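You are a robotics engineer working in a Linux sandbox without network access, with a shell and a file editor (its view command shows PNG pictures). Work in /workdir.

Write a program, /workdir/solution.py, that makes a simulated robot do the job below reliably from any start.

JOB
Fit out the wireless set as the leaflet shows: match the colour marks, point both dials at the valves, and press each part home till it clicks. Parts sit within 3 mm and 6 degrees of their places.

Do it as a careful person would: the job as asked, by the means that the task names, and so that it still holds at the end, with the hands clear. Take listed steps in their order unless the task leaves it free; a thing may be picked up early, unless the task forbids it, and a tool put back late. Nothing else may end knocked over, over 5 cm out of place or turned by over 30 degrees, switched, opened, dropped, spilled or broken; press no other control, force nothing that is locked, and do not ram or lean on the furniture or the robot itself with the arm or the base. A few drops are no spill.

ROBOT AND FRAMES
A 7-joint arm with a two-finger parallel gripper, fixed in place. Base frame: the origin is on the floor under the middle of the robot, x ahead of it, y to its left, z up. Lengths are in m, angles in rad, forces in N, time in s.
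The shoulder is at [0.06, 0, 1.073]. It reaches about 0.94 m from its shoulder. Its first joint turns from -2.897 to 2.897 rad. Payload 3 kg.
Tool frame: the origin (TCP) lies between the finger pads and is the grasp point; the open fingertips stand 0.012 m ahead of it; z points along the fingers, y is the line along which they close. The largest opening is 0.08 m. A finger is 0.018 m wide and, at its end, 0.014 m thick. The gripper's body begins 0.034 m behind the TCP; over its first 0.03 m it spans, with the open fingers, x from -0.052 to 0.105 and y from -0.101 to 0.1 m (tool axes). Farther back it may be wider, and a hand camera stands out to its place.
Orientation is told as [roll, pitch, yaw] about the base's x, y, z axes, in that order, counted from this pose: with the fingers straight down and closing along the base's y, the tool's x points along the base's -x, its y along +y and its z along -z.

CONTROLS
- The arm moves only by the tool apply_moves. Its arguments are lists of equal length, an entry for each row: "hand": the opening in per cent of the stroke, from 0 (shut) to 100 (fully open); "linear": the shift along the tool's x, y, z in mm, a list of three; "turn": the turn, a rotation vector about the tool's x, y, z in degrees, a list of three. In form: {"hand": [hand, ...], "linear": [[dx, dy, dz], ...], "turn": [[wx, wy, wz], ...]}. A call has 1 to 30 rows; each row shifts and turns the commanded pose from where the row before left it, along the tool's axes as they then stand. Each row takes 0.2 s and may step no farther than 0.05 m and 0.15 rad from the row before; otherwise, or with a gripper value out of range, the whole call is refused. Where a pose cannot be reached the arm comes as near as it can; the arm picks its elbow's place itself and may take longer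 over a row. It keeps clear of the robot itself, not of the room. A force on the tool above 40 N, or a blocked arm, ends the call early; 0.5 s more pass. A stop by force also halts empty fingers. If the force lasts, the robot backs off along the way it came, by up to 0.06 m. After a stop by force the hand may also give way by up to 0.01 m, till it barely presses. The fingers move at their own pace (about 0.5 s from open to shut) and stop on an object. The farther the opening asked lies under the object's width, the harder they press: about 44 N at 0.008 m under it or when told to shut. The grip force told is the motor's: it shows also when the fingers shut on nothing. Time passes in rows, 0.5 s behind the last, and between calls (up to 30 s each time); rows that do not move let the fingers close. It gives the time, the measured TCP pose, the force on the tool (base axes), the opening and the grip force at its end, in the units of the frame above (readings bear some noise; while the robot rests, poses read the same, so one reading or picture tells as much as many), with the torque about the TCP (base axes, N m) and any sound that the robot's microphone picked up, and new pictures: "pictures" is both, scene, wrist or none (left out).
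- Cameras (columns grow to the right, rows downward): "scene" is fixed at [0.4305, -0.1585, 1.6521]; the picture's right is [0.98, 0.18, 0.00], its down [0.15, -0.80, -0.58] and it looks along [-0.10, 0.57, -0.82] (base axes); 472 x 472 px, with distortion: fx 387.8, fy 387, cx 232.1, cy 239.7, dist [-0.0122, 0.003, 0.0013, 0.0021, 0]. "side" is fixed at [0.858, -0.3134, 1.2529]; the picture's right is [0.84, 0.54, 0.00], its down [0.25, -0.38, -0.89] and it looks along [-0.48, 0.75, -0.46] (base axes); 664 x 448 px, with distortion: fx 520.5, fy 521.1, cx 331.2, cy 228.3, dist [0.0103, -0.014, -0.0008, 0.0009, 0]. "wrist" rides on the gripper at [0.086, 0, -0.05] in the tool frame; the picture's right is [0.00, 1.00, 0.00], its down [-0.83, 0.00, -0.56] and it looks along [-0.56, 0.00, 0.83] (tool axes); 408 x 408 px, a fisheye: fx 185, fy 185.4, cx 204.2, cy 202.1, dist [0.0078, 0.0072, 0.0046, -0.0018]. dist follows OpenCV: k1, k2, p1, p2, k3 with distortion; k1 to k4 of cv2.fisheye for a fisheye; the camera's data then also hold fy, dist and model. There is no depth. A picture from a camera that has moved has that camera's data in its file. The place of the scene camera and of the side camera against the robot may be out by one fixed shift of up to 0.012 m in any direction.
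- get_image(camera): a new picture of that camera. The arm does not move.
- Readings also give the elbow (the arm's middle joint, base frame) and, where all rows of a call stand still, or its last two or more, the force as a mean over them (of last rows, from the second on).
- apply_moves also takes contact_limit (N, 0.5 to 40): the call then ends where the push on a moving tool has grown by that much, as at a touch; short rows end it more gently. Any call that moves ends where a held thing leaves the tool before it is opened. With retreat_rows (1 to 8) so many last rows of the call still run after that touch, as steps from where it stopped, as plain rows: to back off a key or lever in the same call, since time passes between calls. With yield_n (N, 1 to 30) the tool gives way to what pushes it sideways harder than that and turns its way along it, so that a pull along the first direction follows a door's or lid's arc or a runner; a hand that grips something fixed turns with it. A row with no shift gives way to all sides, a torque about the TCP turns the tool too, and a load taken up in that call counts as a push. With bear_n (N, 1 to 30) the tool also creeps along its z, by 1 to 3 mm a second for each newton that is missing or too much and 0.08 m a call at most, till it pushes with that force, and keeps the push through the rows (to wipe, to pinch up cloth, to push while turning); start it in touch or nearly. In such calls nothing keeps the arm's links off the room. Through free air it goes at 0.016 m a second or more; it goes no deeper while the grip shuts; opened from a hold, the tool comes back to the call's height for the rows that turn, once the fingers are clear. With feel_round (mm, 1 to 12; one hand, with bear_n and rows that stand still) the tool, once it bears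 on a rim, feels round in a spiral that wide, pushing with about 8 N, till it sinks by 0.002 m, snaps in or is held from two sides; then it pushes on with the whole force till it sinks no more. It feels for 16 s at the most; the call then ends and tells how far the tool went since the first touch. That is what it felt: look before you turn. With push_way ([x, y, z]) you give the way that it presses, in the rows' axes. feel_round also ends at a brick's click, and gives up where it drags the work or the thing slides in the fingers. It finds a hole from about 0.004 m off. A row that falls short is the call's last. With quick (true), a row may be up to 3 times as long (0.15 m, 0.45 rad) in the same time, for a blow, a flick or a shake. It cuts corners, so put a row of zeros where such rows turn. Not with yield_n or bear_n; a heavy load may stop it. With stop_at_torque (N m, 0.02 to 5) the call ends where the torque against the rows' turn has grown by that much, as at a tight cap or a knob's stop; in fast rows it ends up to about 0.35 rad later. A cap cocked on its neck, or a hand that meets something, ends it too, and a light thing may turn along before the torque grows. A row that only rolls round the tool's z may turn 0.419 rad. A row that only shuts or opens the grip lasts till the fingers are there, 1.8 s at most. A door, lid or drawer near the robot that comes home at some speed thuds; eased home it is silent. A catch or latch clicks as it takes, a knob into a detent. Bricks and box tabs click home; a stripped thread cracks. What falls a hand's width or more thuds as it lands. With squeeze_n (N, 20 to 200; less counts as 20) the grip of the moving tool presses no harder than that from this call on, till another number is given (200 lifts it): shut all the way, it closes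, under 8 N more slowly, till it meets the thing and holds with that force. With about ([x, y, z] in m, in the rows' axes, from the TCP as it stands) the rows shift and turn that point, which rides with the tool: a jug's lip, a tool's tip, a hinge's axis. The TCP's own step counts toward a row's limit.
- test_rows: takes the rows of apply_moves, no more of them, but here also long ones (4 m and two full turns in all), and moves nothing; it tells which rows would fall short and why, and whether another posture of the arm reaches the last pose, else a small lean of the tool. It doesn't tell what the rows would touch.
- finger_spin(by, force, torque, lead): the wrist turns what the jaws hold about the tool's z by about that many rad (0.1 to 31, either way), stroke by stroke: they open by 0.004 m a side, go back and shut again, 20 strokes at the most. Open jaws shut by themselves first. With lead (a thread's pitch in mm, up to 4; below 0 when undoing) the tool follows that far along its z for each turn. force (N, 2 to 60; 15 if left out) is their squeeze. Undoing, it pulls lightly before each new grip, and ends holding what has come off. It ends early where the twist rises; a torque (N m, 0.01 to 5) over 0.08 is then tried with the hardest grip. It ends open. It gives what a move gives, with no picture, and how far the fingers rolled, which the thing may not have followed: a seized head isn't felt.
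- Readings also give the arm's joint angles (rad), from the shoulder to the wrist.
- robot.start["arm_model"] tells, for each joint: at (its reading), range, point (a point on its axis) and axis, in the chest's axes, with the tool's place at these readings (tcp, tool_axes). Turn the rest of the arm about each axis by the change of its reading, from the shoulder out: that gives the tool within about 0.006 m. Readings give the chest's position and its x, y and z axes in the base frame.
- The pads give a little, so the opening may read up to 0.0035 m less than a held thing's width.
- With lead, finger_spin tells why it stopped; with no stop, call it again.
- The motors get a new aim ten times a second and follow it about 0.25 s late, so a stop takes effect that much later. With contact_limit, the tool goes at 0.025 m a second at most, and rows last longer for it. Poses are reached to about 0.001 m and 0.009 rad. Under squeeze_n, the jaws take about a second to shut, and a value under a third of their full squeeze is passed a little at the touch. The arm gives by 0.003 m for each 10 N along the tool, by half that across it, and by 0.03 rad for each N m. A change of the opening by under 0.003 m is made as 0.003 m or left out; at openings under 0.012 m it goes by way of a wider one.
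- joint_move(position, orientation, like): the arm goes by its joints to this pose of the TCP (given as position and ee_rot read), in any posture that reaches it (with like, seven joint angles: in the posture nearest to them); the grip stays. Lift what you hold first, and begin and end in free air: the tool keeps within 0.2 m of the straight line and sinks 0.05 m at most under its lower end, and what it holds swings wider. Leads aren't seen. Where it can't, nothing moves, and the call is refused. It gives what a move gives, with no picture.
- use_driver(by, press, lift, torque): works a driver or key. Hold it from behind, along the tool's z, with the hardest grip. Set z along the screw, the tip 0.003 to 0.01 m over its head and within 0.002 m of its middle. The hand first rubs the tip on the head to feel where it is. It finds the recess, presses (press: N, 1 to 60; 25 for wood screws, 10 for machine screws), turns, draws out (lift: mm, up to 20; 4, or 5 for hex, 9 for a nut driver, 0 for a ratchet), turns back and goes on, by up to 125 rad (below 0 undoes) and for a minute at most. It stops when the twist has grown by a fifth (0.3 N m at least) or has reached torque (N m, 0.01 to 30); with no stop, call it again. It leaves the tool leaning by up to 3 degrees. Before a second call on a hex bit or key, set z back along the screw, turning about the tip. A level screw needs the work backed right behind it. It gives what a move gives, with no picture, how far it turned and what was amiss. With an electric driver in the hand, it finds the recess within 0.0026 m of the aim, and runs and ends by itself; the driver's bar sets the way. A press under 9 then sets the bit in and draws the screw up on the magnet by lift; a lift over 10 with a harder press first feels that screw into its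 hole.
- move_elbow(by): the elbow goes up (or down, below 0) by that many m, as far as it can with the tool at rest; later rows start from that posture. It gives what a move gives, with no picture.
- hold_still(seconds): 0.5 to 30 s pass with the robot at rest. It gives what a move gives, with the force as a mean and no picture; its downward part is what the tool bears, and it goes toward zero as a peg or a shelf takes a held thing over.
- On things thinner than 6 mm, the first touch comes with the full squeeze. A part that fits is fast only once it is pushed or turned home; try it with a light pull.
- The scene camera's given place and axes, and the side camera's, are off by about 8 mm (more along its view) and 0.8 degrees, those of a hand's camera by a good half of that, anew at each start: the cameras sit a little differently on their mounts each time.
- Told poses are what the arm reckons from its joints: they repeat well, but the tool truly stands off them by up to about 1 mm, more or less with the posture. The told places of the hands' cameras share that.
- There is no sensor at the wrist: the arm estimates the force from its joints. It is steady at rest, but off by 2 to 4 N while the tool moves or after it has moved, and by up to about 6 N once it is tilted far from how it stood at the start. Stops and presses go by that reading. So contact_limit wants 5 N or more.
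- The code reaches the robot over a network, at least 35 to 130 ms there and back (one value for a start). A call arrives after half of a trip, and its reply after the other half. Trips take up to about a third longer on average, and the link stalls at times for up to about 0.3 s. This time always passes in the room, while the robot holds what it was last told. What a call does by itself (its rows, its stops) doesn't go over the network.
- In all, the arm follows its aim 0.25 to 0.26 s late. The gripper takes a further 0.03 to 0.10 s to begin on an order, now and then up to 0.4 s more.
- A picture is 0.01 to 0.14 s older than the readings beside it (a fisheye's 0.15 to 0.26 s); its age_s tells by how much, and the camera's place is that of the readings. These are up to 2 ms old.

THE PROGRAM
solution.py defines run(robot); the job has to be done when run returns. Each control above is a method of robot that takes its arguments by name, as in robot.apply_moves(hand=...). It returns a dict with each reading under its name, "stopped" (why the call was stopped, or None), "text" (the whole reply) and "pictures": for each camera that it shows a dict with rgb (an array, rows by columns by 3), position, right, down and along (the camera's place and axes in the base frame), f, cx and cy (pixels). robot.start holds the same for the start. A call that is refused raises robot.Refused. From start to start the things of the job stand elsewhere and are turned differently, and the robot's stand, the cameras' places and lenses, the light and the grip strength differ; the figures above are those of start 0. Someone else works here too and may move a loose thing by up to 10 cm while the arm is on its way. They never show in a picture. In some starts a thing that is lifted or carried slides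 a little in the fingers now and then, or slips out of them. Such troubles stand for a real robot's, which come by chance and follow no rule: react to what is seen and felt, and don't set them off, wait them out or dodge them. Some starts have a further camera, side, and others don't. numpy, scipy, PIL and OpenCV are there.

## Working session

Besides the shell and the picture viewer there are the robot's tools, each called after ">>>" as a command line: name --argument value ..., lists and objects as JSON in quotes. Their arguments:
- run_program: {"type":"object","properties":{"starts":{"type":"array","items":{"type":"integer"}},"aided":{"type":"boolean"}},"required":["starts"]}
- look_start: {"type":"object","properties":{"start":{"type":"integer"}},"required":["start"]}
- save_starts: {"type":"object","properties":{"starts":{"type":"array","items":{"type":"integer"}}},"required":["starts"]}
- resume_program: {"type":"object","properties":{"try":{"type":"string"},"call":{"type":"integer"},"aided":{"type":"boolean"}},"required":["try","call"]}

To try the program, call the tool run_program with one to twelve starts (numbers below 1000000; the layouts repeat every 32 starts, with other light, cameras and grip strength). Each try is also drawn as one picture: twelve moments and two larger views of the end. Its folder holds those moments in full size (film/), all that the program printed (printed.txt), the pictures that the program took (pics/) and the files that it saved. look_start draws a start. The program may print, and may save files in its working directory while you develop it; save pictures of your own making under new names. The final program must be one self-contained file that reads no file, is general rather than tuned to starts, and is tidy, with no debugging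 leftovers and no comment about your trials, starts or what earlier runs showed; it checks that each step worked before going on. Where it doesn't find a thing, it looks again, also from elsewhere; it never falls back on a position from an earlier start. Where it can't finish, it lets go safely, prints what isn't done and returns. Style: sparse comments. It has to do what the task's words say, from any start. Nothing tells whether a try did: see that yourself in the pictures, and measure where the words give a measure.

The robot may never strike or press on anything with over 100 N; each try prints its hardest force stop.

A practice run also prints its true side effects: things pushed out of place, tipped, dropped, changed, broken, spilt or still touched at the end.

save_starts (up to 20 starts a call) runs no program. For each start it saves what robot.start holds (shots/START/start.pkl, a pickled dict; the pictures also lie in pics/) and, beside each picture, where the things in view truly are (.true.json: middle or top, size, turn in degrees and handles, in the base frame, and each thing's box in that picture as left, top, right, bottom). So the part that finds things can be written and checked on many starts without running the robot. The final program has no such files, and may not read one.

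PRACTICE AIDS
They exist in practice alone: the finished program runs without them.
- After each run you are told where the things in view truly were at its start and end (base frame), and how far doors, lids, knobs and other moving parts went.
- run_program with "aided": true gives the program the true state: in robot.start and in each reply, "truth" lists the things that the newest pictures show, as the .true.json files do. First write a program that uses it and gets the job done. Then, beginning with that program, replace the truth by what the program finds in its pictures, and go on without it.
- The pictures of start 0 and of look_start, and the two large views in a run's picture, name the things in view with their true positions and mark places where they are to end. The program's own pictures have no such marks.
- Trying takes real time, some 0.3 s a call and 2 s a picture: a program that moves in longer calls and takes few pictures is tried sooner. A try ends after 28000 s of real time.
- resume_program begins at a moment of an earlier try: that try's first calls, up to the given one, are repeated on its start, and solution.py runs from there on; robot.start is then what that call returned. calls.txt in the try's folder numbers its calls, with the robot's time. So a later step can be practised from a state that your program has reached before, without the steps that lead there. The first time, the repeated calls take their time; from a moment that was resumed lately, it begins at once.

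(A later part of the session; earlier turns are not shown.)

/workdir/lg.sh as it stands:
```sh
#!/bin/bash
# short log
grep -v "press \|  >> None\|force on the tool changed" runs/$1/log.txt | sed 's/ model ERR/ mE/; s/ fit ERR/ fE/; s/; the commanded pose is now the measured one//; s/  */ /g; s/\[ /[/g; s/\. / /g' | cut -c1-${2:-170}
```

```bash
cd /workdir; ./lg.sh 026_start54 200 | grep -n "survey\|red" | head -40
```

```text
2: 48 434 survey 10 gre(110,-168)76 yel(222,-13)69 red(370,46)76 dia(-135,-156)98 dia(-170,-265)95 blu(-230,-102)56 ora(-362,-107)60 sil(-330,-4)77 sil(-326,-178)61 sil(-260,-175)59 kno(81,-274)92 kno(-
62: 304 1138 PLAN drag red [370 46 7.] -> [324 8.] c8.0 (az-135 ln40 cam+40) (az-135 ln40 cam+40)
63: 312 1161 inspect red 0.76 0.91 moved [60.3 27.8 0 ] 2.14 ERR [-0.3 -1.4 0.5] tilt 90/90
64: 318 1185 inspect red 0.74 0.91 moved [-0.2 -0.1 0.2] 0.21 ERR [-0.5 -1.5 0.7] tilt 90/90
65: 318 1203 PLAN none red -122.0
68: 352 1321 survey 10 gre(110,-168)76 yel(222,-13)72 red(394,108)73 blu(-231,-102)58 ora(-362,-107)59 sil(-330,-4)75 sil(-326,-178)59 sil(-260,-175)55
69: 358 1368 inspect red 0.73 0.89 moved [-0.3 1 0.3] 0.38 ERR [-0.3 -1.6 0.8] tilt 90/90
70: 358 1382 PLAN none red -122.0
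73: 392 1527 survey 10 gre(110,-168)76 yel(222,-13)71 red(394,108)71 blu(-231,-102)56 ora(-362,-107)59 sil(-329,-4)74 sil(-326,-178)61 sil(-260,-175)59
74: 398 1579 inspect red 0.74 0.91 moved [-0.4 1 0.2] 0.16 ERR [-0.3 -1.6 0.7] tilt 90/90
75: 398 1601 PLAN none red -122.0
78: 432 1709 survey 10 gre(110,-168)76 yel(222,-13)71 red(395,108)74 blu(-231,-102)57 ora(-362,-107)60 sil(-330,-4)75 sil(-326,-178)59 sil(-260,-175)56
79: 438 1756 inspect red 0.74 0.91 moved [-0.5 1.1 0.2] 0.41 ERR [-0.3 -1.6 0.7] tilt 90/90
80: 438 1787 PLAN none red -122.0
83: 472 1873 survey 10 gre(110,-168)75 yel(222,-13)71 red(394,107)73 blu(-231,-102)57 ora(-362,-107)60 sil(-330,-4)76 sil(-326,-177)62 sil(-260,-175)60
84: 478 1914 inspect red 0.73 0.9 moved [-0 1.1 0.3] 0.33 ERR [-0.3 -1.6 0.8] tilt 90/90
85: 478 1921 PLAN none red -122.0
88: 512 2011 survey 10 gre(110,-168)77 yel(222,-13)71 red(394,108)72 blu(-231,-102)57 ora(-362,-107)59 sil(-330,-4)74 sil(-326,-177)61 sil(-260,-175)58
121: 637 2322 inspect red 0.72 0.92 moved [-0.2 1.3 0.2] 0.52 ERR [-0.3 -1.5 0.7] tilt 90/90
122: 637 2335 PLAN none red -122.0
125: 671 2426 survey 10 red(394,108)73 blu(-231,-102)56 ora(-362,-107)59 sil(-330,-4)76 sil(-326,-177)60 sil(-260,-175)59
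126: 677 2484 inspect red 0.73 0.9 moved [-0.5 1.1 0.2] 0.34 ERR [-0.5 -1.5 0.7] tilt 90/90
127: 677 2495 PLAN none red -122.0
130: 711 2601 survey 10 red(394,108)72 blu(-230,-102)56 ora(-362,-107)60 sil(-330,-4)74 sil(-326,-177)58 sil(-260,-175)58
131: 717 2636 inspect red 0.73 0.91 moved [-0.4 1.2 0.2] 0.58 ERR [-0.4 -1.4 0.7] tilt 90/90
132: 717 2647 PLAN none red -122.0
```

```bash
cd /workdir && ls && wc -l src/*.py devtail.py && cat build.py && cat src/a_base.py src/b_shape.py
```

```text
__pycache__
ba.py
both.sh
build.py
cal4.npy
cam0.py
dev.py
devtail.py
dials.pkl
dialset.pkl
dumps.py
e1.py
e2.py
e3.py
e4.py
e5.py
ed.py
fitset.py
hand.pkl
lg.sh
mont.py
mount4.pkl
pics
runs
sets.pkl
shots
solution.py
src
src_024
st.py
start0
sv.py
t1.py
t10.py
t11.py
t12.py
t13.py
t14.py
t15.py
t16.py
t2.py
t20.py
t21.py
t22.py
t3.py
t30.py
t31.py
t32.py
t33.py
t34.py
t35.py
t36.py
t4.py
t40.py
t41.py
t42.py
t43.py
t44.py
t45.py
t46.py
t47.py
t48.py
t49.py
t5.py
t50.py
t51.py
t52.py
t53.py
t54.py
t55.py
t6.py
t7.py
t8.py
t9.py
tr.py
v
xa.py
xb.py
xf.py
xl.py
   104 src/a_base.py
   150 src/b_shape.py
   157 src/c_model.py
   246 src/d_view.py
   390 src/e_find.py
   190 src/f_arm.py
   395 src/g_plan.py
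    98 src/h_bench.py
   487 src/i_job.py
    91 devtail.py
  2308 total
import glob,sys
text=''.join(open(f).read() for f in sorted(glob.glob('/workdir/src/*.py')))
if 'final' in sys.argv: text=''.join(l for l in text.splitlines(True) if not l.rstrip().endswith('#dev'))
else: text+=open('/workdir/devtail.py').read()+''.join('\n'+a for a in sys.argv[1:])+'\n'
open('/workdir/solution.py','w').write(text); compile(text,'solution.py','exec')
"""Fits out the wireless set: knobs, dials, links and detector, coils, valves."""
import os
import re
from collections import Counter, namedtuple
from functools import lru_cache
from itertools import product

os.environ.setdefault("OPENBLAS_NUM_THREADS", "1")

import cv2
import numpy as np
from scipy import ndimage
from scipy.optimize import least_squares
from scipy.spatial.transform import Rotation

cv2.setNumThreads(1)

MM = 0.001
DEG = np.pi / 180
EX, EY, EZ = np.eye(3)
AROUND = np.vstack([np.eye(3), -np.eye(3)])
DOWN = np.diag([-1.0, 1.0, -1.0])
SIGHTS = np.array([[np.sqrt(1 - z * z) * np.cos(2.4 * i), np.sqrt(1 - z * z) * np.sin(2.4 * i), z]
                   for i, z in enumerate(np.linspace(-1, 1, 120))])


# ---------------------------------------------------------------- geometry

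def unit(v):
    v = np.asarray(v, float)
    return v / (np.linalg.norm(v, axis=-1, keepdims=True) + 1e-12)


def rot(vector):
    return Rotation.from_rotvec(np.array(vector)).as_matrix()


def rotvec(matrix):
    return Rotation.from_matrix(np.array(matrix)).as_rotvec()


def angle(a, b):
    return np.arccos(np.clip(unit(a) @ unit(b), -1, 1))


def turn_onto(a, b):
    return rot(unit(np.cross(a, b)) * angle(a, b))


def lean(yaw, tilt=0, roll=0):
    """Tool axes; the hand leans towards yaw (away, for a negative tilt), its camera lies opposite."""
    angles = np.stack(np.broadcast_arrays(roll, tilt, yaw), -1)
    return Rotation.from_euler("xyz", angles, degrees=True).as_matrix() @ DOWN


def combinations(*values):
    """Every combination of the values, as one array for each of them."""
    return np.array(list(product(*values)), float).T


class Pose:
    """A place with its axes, or an array of them."""

    def __init__(self, p=(0, 0, 0), R=np.eye(3)):
        p, R = np.array(p, float), np.array(R, float)
        size = np.broadcast_shapes(p.shape[:-1], R.shape[:-2])
        self.p, self.R = np.broadcast_to(p, (*size, 3)), np.broadcast_to(R, (*size, 3, 3))

    def __call__(self, points):
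        origin = self.p if self.p.ndim == 1 else self.p[..., None, :]
        return np.asarray(points) @ self.R.swapaxes(-1, -2) + origin

    def __matmul__(self, other):
        return Pose(self.p + (self.R @ other.p[..., None])[..., 0], self.R @ other.R)

    def __getitem__(self, index):
        return Pose(self.p[index], self.R[index])

    def inv(self):
        return Pose(-self.R.T @ self.p, self.R.T)

    def shifted(self, by):
        return Pose(self.p + by, self.R)

    def turned(self, by, about=None):
        about = self.p if about is None else about
        return Pose(about + by @ (self.p - about), by @ self.R)

    def towards(self, other, share):
        turn = rot(share * rotvec(other.R @ self.R.T))
        return Pose(self.p + share * (other.p - self.p), turn @ self.R)


def alike(a, b, degrees):
    """Whether the axes of two poses, or arrays of them, differ by less than so many degrees."""
    return (a.R * b.R).sum((-1, -2)) > 1 + 2 * np.cos(degrees * DEG)


def stack(poses):
    return Pose([pose.p for pose in poses], [pose.R for pose in poses])


def spins(count):
    return Pose(R=rot(np.arange(count)[:, None] * EZ * 2 * np.pi / count))


# ---------------------------------------------------------------- solid models

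class Shape:
    """Boxes and turned surfaces, given in mm, each with a material."""

    def __init__(self, step=2.0):
        self.step = step * MM
        self.boxes, self.cones, self.circles, self.lines = [], [], [], []

    def box(self, material, centre, size, edges=True):
        centre, half = np.array(centre) * MM, np.array(size) * MM / 2
        self.boxes.append((centre, half, MATERIAL[material]))
        for axis in range(3 if edges else 0):
            a, b = np.eye(3)[[(axis + 1) % 3, (axis + 2) % 3]] * half
            reach = np.eye(3)[axis] * half
            for corner in (a + b, a - b, b - a, -a - b):
                if min(size) > 0.5 or corner[2] > 0:
                    self.lines.append((centre + corner - reach, centre + corner + reach))
        return self

    def turned(self, centre, profile, axis=2):
        """profile: (radius, height, material up to the next point), anticlockwise."""
        frame = Pose(np.array(centre) * MM, np.roll(np.eye(3), 2 - axis, axis=1))
        points = np.array([row[:2] for row in profile], float) * MM
        steps = unit(np.diff(points, axis=0))
        normals = steps[:, ::-1] * [1, -1]
        for i, row in enumerate(profile[:-1]):
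            self.cones.append((frame, *points[i], *points[i + 1], MATERIAL[row[2]]))
        for i, (radius, height) in enumerate(points):
            before, after = max(i - 1, 0), min(i, len(steps) - 1)
            marked = (before == after or steps[before] @ steps[after] < 0.7
                      or profile[before][2] != profile[after][2])
            if radius > 0:
                self.circles.append((frame, radius, height, marked, normals[[before, after]]))
        return self

    def cast(self, origin, rays):
        """Depth and material (-1 for none) along each ray."""
        depth, material = np.full(len(rays), np.inf), np.full(len(rays), -1)

        def keep(t, valid, kind):
            nearer = valid & (t > 0) & (t < depth)
            depth[nearer], material[nearer] = t[nearer], kind

        with np.errstate(all="ignore"):
            inverse = 1 / rays
            for centre, half, kind in self.boxes:
                mid, spread = (centre - origin) * inverse, np.abs(half * inverse)
                enter = (mid - spread).max(1)
                keep(enter, enter <= (mid + spread).min(1), kind)
            last = None
            for frame, r0, h0, r1, h1, kind in self.cones:
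                if frame is not last:
                    last = frame
                    ox, oy, oz = ((origin - frame.p) @ frame.R).T
                    dx, dy, dz = (rays @ frame.R).T
                    dd, od, oo = dx * dx + dy * dy, ox * dx + oy * dy, ox * ox + oy * oy
                if abs(h1 - h0) < 1e-6:
                    t = (h0 - oz) / dz
                    square = dd * t * t + 2 * od * t + oo
                    keep(t, (square - r0 * r0) * (square - r1 * r1) <= 0, kind)
                    continue
                slope = (r1 - r0) / (h1 - h0)
                radius, growth = r0 + slope * (oz - h0), slope * dz
                a, b = dd - growth * growth, od - radius * growth
                root = np.sqrt(b * b - a * (oo - radius * radius))
                for t in ((-b - root) / a, (-b + root) / a):
                    height = oz + t * dz
                    keep(t, (height - h0) * (height - h1) <= 0, kind)
        return depth, material

    def shares(self, length, least=1):
        count = max(least, int(length / self.step))
        return (np.arange(count)[:, None] + 0.5) / count

    def outline(self, eye):
        """Points and tangents of all edges and silhouettes as seen from eye."""
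        lines, points, tangents = list(self.lines), [], []
        for frame, r0, h0, r1, h1, _ in self.cones:
            e = frame.inv()(eye)
            if abs(h1 - h0) < 1e-6:
                continue
            cosine = (r0 + (r1 - r0) / (h1 - h0) * (e[2] - h0)) / (np.hypot(*e[:2]) + 1e-9)
            for side in (-1, 1) if abs(cosine) < 1 else ():
                at = np.arctan2(e[1], e[0]) + side * np.arccos(cosine)
                out = np.array([np.cos(at), np.sin(at), 0])
                lines.append((frame(r0 * out + h0 * EZ), frame(r1 * out + h1 * EZ)))
        for a, b in lines:
            points.append(a + self.shares(np.linalg.norm(b - a)) * (b - a))
            tangents.append(np.broadcast_to(unit(b - a), points[-1].shape))
        for frame, radius, height, marked, normals in self.circles:
            at = 2 * np.pi * self.shares(2 * np.pi * radius, 8)
            out = np.cos(at) * EX + np.sin(at) * EY
            if not marked:
                sight = frame.inv()(eye) - radius * out - height * EZ
                facing = np.c_[(sight * out).sum(1), sight[:, 2]] @ normals.T
                out = out[facing.prod(1) < 0]
            points.append(frame(radius * out + height * EZ))
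            tangents.append(out[:, [1, 0, 2]] * [-1, 1, 0] @ frame.R.T)
        return np.vstack(points), np.vstack(tangents)

    def edges(self, eye, gap):
        """The outline that eye sees: points, tangents, normals and the materials on both sides."""
        points, tangents = self.outline(eye)
        rays, distance = unit(points - eye), np.linalg.norm(points - eye, axis=1)
        good = self.cast(eye, rays)[0] > distance - 0.8 * MM
        good &= np.abs((rays * tangents).sum(1)) < 0.95
        across = unit(np.cross(rays, tangents))[good]
        sides = [self.cast(eye, unit(rays[good] + side * across))[1] for side in (-gap, gap)]
        return points[good], tangents[good], across, np.array(sides).T

    @lru_cache(None)
    def skin(self, step):
        """Evenly spread surface points with their normals, materials and areas."""
        patches = []

        def spread(length):
            count = max(1, round(length / (step * MM)))
            return (np.arange(count) + 0.5) / count

        for centre, half, kind in self.boxes:
            for normal in AROUND:
                a, b = (np.roll(np.abs(normal), k) * 2 * half for k in (1, 2))
                u, v = np.meshgrid(spread(a.sum()) - 0.5, spread(b.sum()) - 0.5)
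                points = centre + normal * half + u.reshape(-1, 1) * a + v.reshape(-1, 1) * b
                patches.append((points, normal, kind, a.sum() * b.sum()))
        for frame, r0, h0, r1, h1, kind in self.cones:
            length = np.hypot(r1 - r0, h1 - h0)
            shares = spread(length)
            for share in shares:
                radius, height = r0 + share * (r1 - r0), h0 + share * (h1 - h0)
                at = 2 * np.pi * (spread(2 * np.pi * radius)[:, None] + share)
                out = np.cos(at) * EX + np.sin(at) * EY
                normals = unit(out * (h1 - h0) - EZ * (r1 - r0)) @ frame.R.T
                patches.append((frame(radius * out + height * EZ), normals, kind,
                                2 * np.pi * radius * length / len(shares)))
        table = np.vstack([np.c_[p, np.broadcast_to(n, p.shape), np.tile((k, a / len(p)), (len(p), 1))]
                           for p, n, k, a in patches])
        return table[:, :3], table[:, 3:6], table[:, 6].astype(int), table[:, 7]

    @lru_cache(None)
    def exposure(self, step):
        """The area that each skin point shows towards each of the SIGHTS."""
        points, normals, _, areas = self.skin(step)
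        rays = np.repeat(-SIGHTS, len(points), axis=0)
        depth = self.cast(np.tile(points, (len(SIGHTS), 1)) - rays, rays)[0]
        visible = (depth > 1 - 0.3 * MM).reshape(len(SIGHTS), -1)
        return visible * np.maximum(SIGHTS @ normals.T, 0) * areas
```

```bash
cd /workdir && cat src/c_model.py src/d_view.py
```

```text
# Log brightness, redness and blueness of each material against the table: mean and spread.
COLOURS = dict(
    table=(0.0, 0.08, 0.0, 0.012, 0.0, 0.012), shadow=(-0.35, 0.25, 0.0, 0.02, 0.0, 0.018),
    wood=(-0.05, 0.25, 0.28, 0.04, -0.33, 0.05), black=(-1.22, 0.4, 0.08, 0.055, -0.01, 0.055),
    white=(0.45, 0.25, 0.025, 0.03, 0.01, 0.025), cream=(0.2, 0.35, 0.085, 0.03, -0.13, 0.04),
    brass=(-0.45, 0.4, 0.21, 0.085, -0.38, 0.15), red=(-0.7, 0.35, 1.0, 0.17, -0.06, 0.07),
    yellow=(-0.15, 0.4, 0.18, 0.06, -0.82, 0.15), green=(-0.55, 0.35, -0.52, 0.14, -0.51, 0.09),
    blue=(-0.7, 0.4, -0.15, 0.15, 0.45, 0.15), orange=(-0.4, 0.4, 0.52, 0.08, -0.55, 0.13),
    brown=(-1.2, 0.4, 0.28, 0.09, -0.1, 0.1), silver=(-0.15, 0.35, 0.09, 0.08, -0.04, 0.08),
    blue_glass=(-1.25, 0.35, 0.02, 0.12, 0.33, 0.17), glass=(-0.9, 0.45, 0.11, 0.11, -0.11, 0.15),
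    orange_glass=(-1.1, 0.3, 0.65, 0.18, -0.27, 0.14), hole=(-1.5, 0.4, 0.25, 0.12, -0.3, 0.15))
MATERIAL = {name: i for i, name in enumerate(COLOURS)}
MEAN, SPREAD = np.array(list(COLOURS.values())).reshape(-1, 3, 2).transpose(2, 0, 1)
TINT = np.exp(MEAN @ [[1, 1, 1], [2 / 3, -1 / 3, -1 / 3], [-1 / 3, -1 / 3, 2 / 3]])

# Places on the set, in mm from the middle of its underside: x to the right, y to the back.
DECK, BLOCK_TOP = 40.5, 54.3
SHAFT_ROW, SOCKET_ROW, VALVE_ROW = -67.4, 4.6, 70.8
KNOB_SHAFTS, DIAL_SHAFTS = (-50, 0, 50), (-118, 118)
SOCKETS = (("red", -122), ("yellow", -68), ("green", -14), ("brass", 38),
           ("white", 84), ("white", 128))
HOLDERS = (("white", -124), ("blue", -62), ("white", 0), ("orange", 62), ("white", 124))


def set_shape():
    shape = Shape(3).box("black", (0, 0, DECK - 2), (318, 208.5, 4))
    for colour, x in SOCKETS:
        shape.box(colour, (x, SOCKET_ROW, DECK), (34, 53, 0.2))
        shape.box("brown", (x, SOCKET_ROW, (DECK + BLOCK_TOP) / 2), (17.6, 37.4, BLOCK_TOP - DECK))
        for y in (-9.5, 9.5):
            shape.turned((x, SOCKET_ROW + y, BLOCK_TOP + 0.1),
                         [(4.4, 0, "brass"), (1.9, 0, "hole"), (0, 0, "hole")])
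    for colour, x in HOLDERS:
        shape.turned((x, VALVE_ROW, DECK + 0.1),
                     [(26, 0, colour), (18, 0, "hole"), (18, 8.3, "silver"), (14.3, 8.3, "hole"),
                      (14.3, 0, colour), (0, 0, colour)])
    for x in KNOB_SHAFTS + DIAL_SHAFTS:
        shape.turned((x, SHAFT_ROW, DECK),
                     [(5.6, 2, "silver"), (2.7, 2, "brass"), (2.7, 12, "brass"), (0, 12, "brass")])
    return shape


SET = set_shape()
PLINTH = Shape().box("brown", (0, 0, 18), (330, 221, 36))


def with_pins(shape):
    for y in (-9.5, 9.5):
        shape.turned((0, y, 0), [(0, -12, "brass"), (1.2, -12, "brass"), (2, -10, "brass"),
                                 (2, 0, "brass")])
    return shape


def coil_shape(colour, radius):
    shape = with_pins(Shape().box("black", (0, 0, 6.5), (16, 32, 13)))
    return shape.turned((0, 0, 12 + radius),
                        [(11.5, -8, "wood"), (13.3, -8, colour), (radius, -8, colour),
                         (radius, 8, colour), (13.3, 8, "wood"), (11.5, 8, "hole"),
                         (11.5, -8, "hole")], axis=0)


def detector_shape():
    shape = with_pins(Shape().box("black", (0, 0, 6.5), (16, 34, 13)))
    return shape.turned((0, 0, 21.4), [(0, -17, "brass"), (8.7, -17, "brass"), (8.7, -11, "brass"),
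                                       (7.5, -11, "glass"), (7.5, 11, "brass"), (8.7, 11, "brass"),
                                       (8.7, 17, "brass"), (0, 17, "brass")], axis=1)


def round_shape(material, profile):
    return Shape().turned((0, 0, 0), [(radius, height, material) for radius, height in profile])


def valve_shape(band, glass):
    bulb = ((13.2, 27), (13.7, 34), (16.5, 42), (19, 50), (20, 58), (19.8, 65), (16, 71), (11, 76),
            (3, 81), (0, 87))
    return Shape().turned((0, 0, 0), [(0, 0, "brown"), (13.1, 0, "brown"), (13.1, 17, "brown"),
                                      (14, 17, band), (14, 24.5, "brown")]
                          + [(radius, height, glass) for radius, height in bulb])


COILS, VALVES = dict(red=21, yellow=23, green=25), ("silver", "blue", "orange")
PLUGS = ("link", "detector", *COILS)
SHAPES = dict(
    knob=round_shape("cream", [(0, 0), (12.3, 0), (12.3, 4), (10.7, 5), (10.7, 18), (7, 21.5),
                               (0, 21.5)]),
    dial=round_shape("black", [(0, 0), (26.7, 0), (26.7, 2.4), (16, 6), (16, 22.3), (14, 24.5),
                               (0, 24.5)]).box("white", (0, 7, 24.5), (2.5, 14, 0.2)),
    link=with_pins(Shape().box("white", (0, 0, 12), (16, 34, 24))),
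    detector=detector_shape(),
    **{colour: coil_shape(colour, radius) for colour, radius in COILS.items()},
    silver=valve_shape("white", "silver"), blue=valve_shape("blue", "blue_glass"),
    orange=valve_shape("orange", "orange_glass"))

# How high valves stand in their racks, and plugs on their boards.
RACK_FLOOR, BOARD_TOP = 7.5 * MM, 19 * MM

# A way to rest: the part's axes and the height of its middle (None: on anything level).
Rest = namedtuple("Rest", "R height")
# How a kind is told: its chief materials, their middle, their blob's size, its ways to rest.
Kind = namedtuple("Kind", "looks middle blob rests")


def describe(looks, middle, blob, lying=None):
    rests = [Rest(np.eye(3), None if lying else middle * MM)]
    for side in (-1, 1) if lying else ():
        rests.append(Rest(rot(EY * side * lying[0] * DEG), lying[1] * MM))
    return Kind(looks, EZ * middle * MM, blob, rests)


KINDS = dict(
    green=describe(["green"], 37, 13, (90, 8)), yellow=describe(["yellow"], 35, 12, (90, 8)),
    red=describe(["red"], 33, 11, (90, 8)), dial=describe(["black"], 12, 13),
    blue=describe(["blue_glass"], 57, 11, (84, 19.4)),
    orange=describe(["orange_glass"], 57, 11, (84, 19.4)),
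    silver=describe(["silver"], 57, 11, (84, 19.4)), knob=describe(["cream"], 12, 7),
    link=describe(["white"], 12, 8, (90, 8)),
    detector=describe(["brass", "black", "glass"], 14, 9, (90, 8.3)))


def symmetries(kind):
    return spins(1 if kind == "dial" else 24 if kind == "knob" or kind in VALVES else 2)


def levelled(kind, pose):
    """The same pose with a round part's y axis laid level."""
    z = pose.R[:, 2]
    if len(symmetries(kind).p) < 3 or abs(z[2]) > 0.98:
        return pose
    y = unit(np.cross(z, EZ))
    return Pose(pose.p, np.c_[np.cross(y, z), y, z])


def seats(row, z, *places):
    return [(kind, Pose(np.array([x, row, z]) * MM)) for kind, x in places]


# The leaflet's steps: the parts of each, with their seats in the set's frame.
STEPS = (seats(SHAFT_ROW, DECK + 2.5, *(("knob", x) for x in KNOB_SHAFTS)),
         seats(SHAFT_ROW, DECK + 2.5, *(("dial", x) for x in DIAL_SHAFTS)),
         seats(SOCKET_ROW, BLOCK_TOP, ("link", 128), ("link", 84), ("detector", 38)),
         seats(SOCKET_ROW, BLOCK_TOP, *SOCKETS[2::-1]),
         seats(VALVE_ROW, DECK, *((colour.replace("white", "silver"), x) for colour, x in HOLDERS)))


def finger_shape(opening, shape=None):
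    shape, inner = shape or Shape(), opening / MM / 2
    for side in (-1, 1):
        shape.box("black", (0, side * (inner + 7.3), 2.5), (18, 14.6, 19))
        shape.box("white", (0, side * (inner + 14), -11), (20, 14, 10))
        shape.box("white", (0, side * (inner + 20), -25), (23, 14, 20))
    return shape


def palm_shape():
    return Shape().box("white", (0, 0, -47), (39, 204, 26)).box("white", (0, 0, -86), (52, 206, 52))


# ---------------------------------------------------------------- pictures

class View:
    """A picture with its camera; mount is the correction to the camera's told place."""

    def __init__(self, picture, mount=None, tool=None, opening=0.08):
        self.data, self.rgb = picture, picture["rgb"]
        u, _, v = np.linalg.svd(np.array([picture[k] for k in ("right", "down", "along")]).T)
        self.told = Pose(picture["position"], u @ v)
        self.mount = Pose() if mount is None else mount
        self.tool, self.hand = tool, finger_shape(opening, palm_shape())
        self.opening = opening #dev
        self.fisheye = picture["model"] == "fisheye"
        self.focal = np.array([picture["f"], picture["fy"]])
        self.middle = np.array([picture["cx"], picture["cy"]])
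        self.image = self.rgb.astype(np.float32) / 150

    @property
    def pose(self):
        return self.told @ self.mount

    def bend(self, theta):
        k, square = self.data["dist"], theta * theta
        return 1 + square * (k[0] + square * (k[1] + square * (k[2] + square * k[3])))

    def project(self, points):
        pose = self.pose
        local = (points - pose.p) @ pose.R
        flat, z = local[..., :2], local[..., 2:]
        if self.fisheye:
            radius = np.hypot(flat[..., :1], flat[..., 1:]) + 1e-12
            theta = np.minimum(np.arctan2(radius, z), 1.5)
            return flat * (theta * self.bend(theta) / radius) * self.focal + self.middle
        flat = flat / np.maximum(z, 1e-3)
        square = np.minimum((flat * flat).sum(-1, keepdims=True), 2)
        k = self.data["dist"]
        return flat * (1 + square * (k[0] + square * k[1])) * self.focal + self.middle

    def pixels(self, points):
        """Rows and columns of the pixels that show the points."""
        u, v = np.moveaxis((self.project(points) + 0.5).astype(int), -1, 0)
        return np.clip(v, 0, self.rgb.shape[0] - 1), np.clip(u, 0, self.rgb.shape[1] - 1)

    def rays(self, pixels):
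        flat = (pixels - self.middle) / self.focal
        radius = theta = np.linalg.norm(flat, axis=-1, keepdims=True) + 1e-12
        if not self.fisheye:
            return unit(np.concatenate([flat, np.ones_like(radius)], -1)) @ self.pose.R.T
        for _ in range(5):
            theta = radius / self.bend(np.minimum(theta, 1.5))
        return np.concatenate([flat / radius * np.sin(theta), np.cos(theta)], -1) @ self.pose.R.T

    def sees(self, points):
        pixels, size = self.project(points), np.array(self.rgb.shape[1::-1])
        inside = ((pixels > 3) & (pixels < size - 4)).all(1)
        if self.fisheye:
            inside &= np.linalg.norm(pixels - self.middle, axis=1) < size[0] / 2 - 2
        return inside & ~self.hidden(points, self.hand, self.tool) if self.tool else inside

    def hidden(self, points, shape, pose, slack=0.8 * MM):
        eye = pose.inv()(self.pose.p)
        sight = pose.inv()(points) - eye
        return shape.cast(eye, unit(sight))[0] < np.linalg.norm(sight, axis=1) - slack


def sample(image, pixels):
    """Bilinear look-up at an array of pixels with two leading axes."""
    return cv2.remap(image, pixels.astype(np.float32), None, cv2.INTER_LINEAR,
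                     borderMode=cv2.BORDER_REPLICATE)


class Edges:
    """The visible edges of a shape in one view, matched to the picture along their normals."""

    def __init__(self, view, shape, pose, others=()):
        edges = shape.edges(pose.inv()(view.pose.p), 0.9 / view.focal[0])
        world = pose(edges[0])
        good = view.sees(world)
        for other, at in others:
            good &= ~view.hidden(world, other, at, 2 * MM)
        self.view = view
        self.points, self.tangents, self.across, sides = (a[good] for a in edges)
        self.distinct = sides[:, 0] != sides[:, 1]
        self.outward = self.across * np.diff((sides < 0) * 1.0)
        self.change = np.diff(TINT[np.maximum(sides, 0)], axis=1)[:, 0]
        self.plain = np.linalg.norm(self.change, axis=1) < 0.45

    def match(self, pose, reach, lenient=False):
        """Finds the nearest fitting edge within reach pixels; sets found and weight.

        With lenient, the colours on both sides of an edge may be any."""
        view, world = self.view, pose(self.points)
        at = view.project(world)
        along = unit(view.project(world + self.tangents @ pose.R.T * 1e-4) - at)
        normal = along[:, ::-1] * [1, -1]
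        sideways = view.project(world + self.across @ pose.R.T * 1e-4) - at
        self.normal = normal = normal * np.sign((normal * sideways).sum(1, keepdims=True))
        self.found, self.weight = at, np.zeros(len(at))
        if not len(at):
            return
        offsets = np.arange(-reach - 1, reach + 1.01, 0.25)
        line = at[:, None] + offsets[None, :, None] * normal[:, None]
        profile = sum(sample(view.image, line + s * along[:, None]) for s in (-0.7, 0, 0.7)) / 3
        slope = np.sqrt(profile + 0.03) * 1.5 if lenient else profile
        slope = (slope[:, 6:] - slope[:, :-6]) / 1.5
        strength = np.where(self.plain[:, None] | lenient, np.linalg.norm(slope, axis=2),
                            np.einsum("nkc,nc->nk", slope, unit(self.change)))
        offsets = offsets[4:-4]
        before, peak, after = strength[:, :-2], strength[:, 1:-1], strength[:, 2:]
        merit = np.where((peak >= before) & (peak > after), np.maximum(peak, 0), 0)
        best = (np.sqrt(merit) * np.exp(-0.5 * (offsets / (0.8 * reach)) ** 2)).argmax(1)
        rows = np.arange(len(at))
        before, peak, after, merit = (a[rows, best] for a in (before, peak, after, merit))
        fine = 0.125 * (after - before) / np.maximum(2 * peak - before - after, 1e-6)
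        self.found = at + normal * (offsets[best] + np.clip(fine, -0.125, 0.125))[:, None]
        self.weight = np.clip((merit - 0.03) / 0.15, 0, 1) * np.where(self.plain, 0.3, 1)

    def errors(self, pose):
        """Pixel errors, world points and the errors' gradients by those points."""
        world = pose(self.points)
        moved = self.view.project(world + np.vstack([np.zeros(3), np.eye(3)])[:, None] * 1e-5)
        offsets = ((moved - self.found) * self.normal).sum(2)
        return offsets[0], world, (offsets[1:] - offsets[0]).T / 1e-5


def stiffness(shift, turn, axes=np.eye(3)):
    """Weights of a pose prior, from its spreads in mm and degrees along the given axes."""
    weights = np.zeros((6, 6))
    weights[:3, :3] = axes @ np.diag(1 / (np.ones(3) * shift * MM) ** 2) @ axes.T
    weights[3:, 3:] = axes @ np.diag(1 / (np.ones(3) * turn * DEG) ** 2) @ axes.T
    return weights


FLAT = stiffness((30, 30, 0.05), (0.02, 0.02, 30))
UPRIGHT = stiffness(30, (0.02, 0.02, 30))
LOOSE = stiffness(30, 3)


def refine(shape, pose, views, prior, reaches=(4, 3, 2, 1.5), others=(), pivot=(0, 0, 0),
           with_mount=False, lenient=False):
    """Fits the pose to the edges in the views; returns it with the share of edges that agree.

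    With with_mount, the views' common mount is fitted too."""
    anchor, mount, share = pose, views[0].mount, 0.0
    size = 12 if with_mount else 6
    weights = np.zeros((12, 12))
    weights[:6, :6], weights[6:, 6:] = prior, stiffness((5, 5, 12), 0.6)
    for reach in reaches:
        rows, errors, trust, clear = [], [], [], []
        for view in views:
            edges = Edges(view, shape, pose, others)
            edges.match(pose, reach, lenient)
            error, world, slope = edges.errors(pose)
            eye = view.pose
            rows.append(np.c_[slope, np.cross(world - pose(pivot), slope),
                              -slope @ eye.R, -np.cross(world - eye.p, slope) @ eye.R])
            errors.append(error)
            trust.append(edges.weight)
            clear.append(edges.distinct)
        rows = np.vstack(rows)[:, :size]
        errors, trust, clear = (np.concatenate(a) for a in (errors, trust, clear))
        if clear.sum() < 8:
            return pose, 0.0
        off = np.r_[pose(pivot) - anchor(pivot), rotvec(pose.R @ anchor.R.T),
                    mount.p, rotvec(mount.R)][:size]
        step, hold = np.zeros(size), weights[:size, :size]
        for _ in range(6):
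            w = trust / (1 + ((errors + rows @ step) / (0.3 * reach)) ** 2)
            step = -np.linalg.solve(rows.T @ (rows * w[:, None]) + hold,
                                    rows.T @ (w * errors) + hold @ off)
        pose = pose.turned(rot(step[3:6]), pose(pivot)).shifted(step[:3])
        if with_mount:
            better = mount @ Pose(step[6:9], rot(step[9:]))
            mount.p, mount.R = better.p, better.R
        share = np.mean(((np.abs(errors + rows @ step) < 0.8 + 0.4 * lenient) & (trust > 0.1))[clear])
    return pose, share


def plan_view(view, xs, ys, z):
    """The picture laid onto a level plane, with the mask of what it shows."""
    points = np.stack(np.broadcast_arrays(xs[None, :], ys[:, None], z), -1)
    seen = view.sees(points.reshape(-1, 3)).reshape(points.shape[:2])
    return sample(view.image, view.project(points)) * seen[..., None], seen


def find_set(view, table, near=None):
    """The set's pose by its pattern of colour marks, with the strength of the match."""
    cell, centre, span = 4 * MM, (0.2, 0.0), 1.1
    if near is not None:
        cell, centre, span = 2 * MM, near.p[:2], 0.26
    xs, ys = (np.arange(c - span, c + span, cell) for c in centre)
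    plan = plan_view(view, xs, ys, table + DECK * MM)[0].astype(np.float32)
    ticks = np.arange(-round(0.2 / cell), round(0.2 / cell) + 1) * cell
    grid = np.stack(np.broadcast_arrays(ticks[None, :], ticks[:, None], -2.0), -1)
    material = SET.cast(2 * EZ, unit(grid.reshape(-1, 3)))[1].reshape(grid.shape[:2])
    pattern = TINT[np.maximum(material, 0)].astype(np.float32)

    def contrast(image):
        image = np.dstack([image.mean(2), 2 * (image[..., 0] - image[..., 1]),
                           2 * (image[..., 1] - image[..., 2])])
        return cv2.GaussianBlur(image, (0, 0), 1) - cv2.GaussianBlur(image, (0, 0), 0.02 / cell)

    plan, pattern, best = contrast(plan), contrast(pattern), (-1.0, None)
    pattern *= ndimage.binary_dilation(material >= 0, iterations=2)[..., None]
    facing = 0 if near is None else rotvec(near.R)[2] / DEG
    for turn in np.arange(0, 360, 4.0) if near is None else facing + np.arange(-5, 5.1, 1):
        spin = cv2.getRotationMatrix2D((len(ticks) // 2,) * 2, -turn, 1)
        match = cv2.matchTemplate(plan, cv2.warpAffine(pattern, spin, pattern.shape[:2]),
                                  cv2.TM_CCORR)
        energy = cv2.boxFilter((plan * plan).sum(2), -1, (int(0.28 / cell),) * 2, normalize=False)
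        half = len(ticks) // 2
        match /= np.sqrt((energy[half:-half, half:-half] + 20) * (pattern * pattern).sum())
        row, column = np.unravel_index(match.argmax(), match.shape)
        if match[row, column] > best[0]:
            where = (xs[column + half], ys[row + half], table)
            best = match[row, column], Pose(where, rot(EZ * turn * DEG))
    return best[1], best[0]


def calibrate(views, near):
    """Fits the camera's mount and the set's pose to views from several sides."""
    found = []
    for view in views:
        pose, _ = find_set(view, near.p[2], near)
        pose, share = refine(SET, pose, [view], LOOSE, (9, 6, 4, 3, 2))
        if share > 0.5:
            found.append((view, view.pose.inv() @ pose))
    if len(found) < 3:
        return None
    corners = np.array([[x, y, DECK] for x in (-150, 150) for y in (-100, 100)]) * MM

    def unpack(x):
        return Pose(x[:3], rot(x[3:6])), near.turned(rot(EZ * x[9])).shifted(x[6:9])

    def errors(x):
        mount, pose = unpack(x)
        gaps = [(view.told @ mount @ seen)(corners) - pose(corners) for view, seen in found]
        return np.r_[np.ravel(gaps), 0.1 * x[:3]] / MM

    mount, pose = unpack(least_squares(errors, np.zeros(10), loss="soft_l1").x)
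    views[0].mount.p, views[0].mount.R = mount.p, mount.R
    pose, share = refine(SET, pose, views, stiffness(30, (0.05, 0.05, 30)), (4, 3, 2, 1.5, 1.5),
                         with_mount=True)
    return pose if share > 0.5 else None
```

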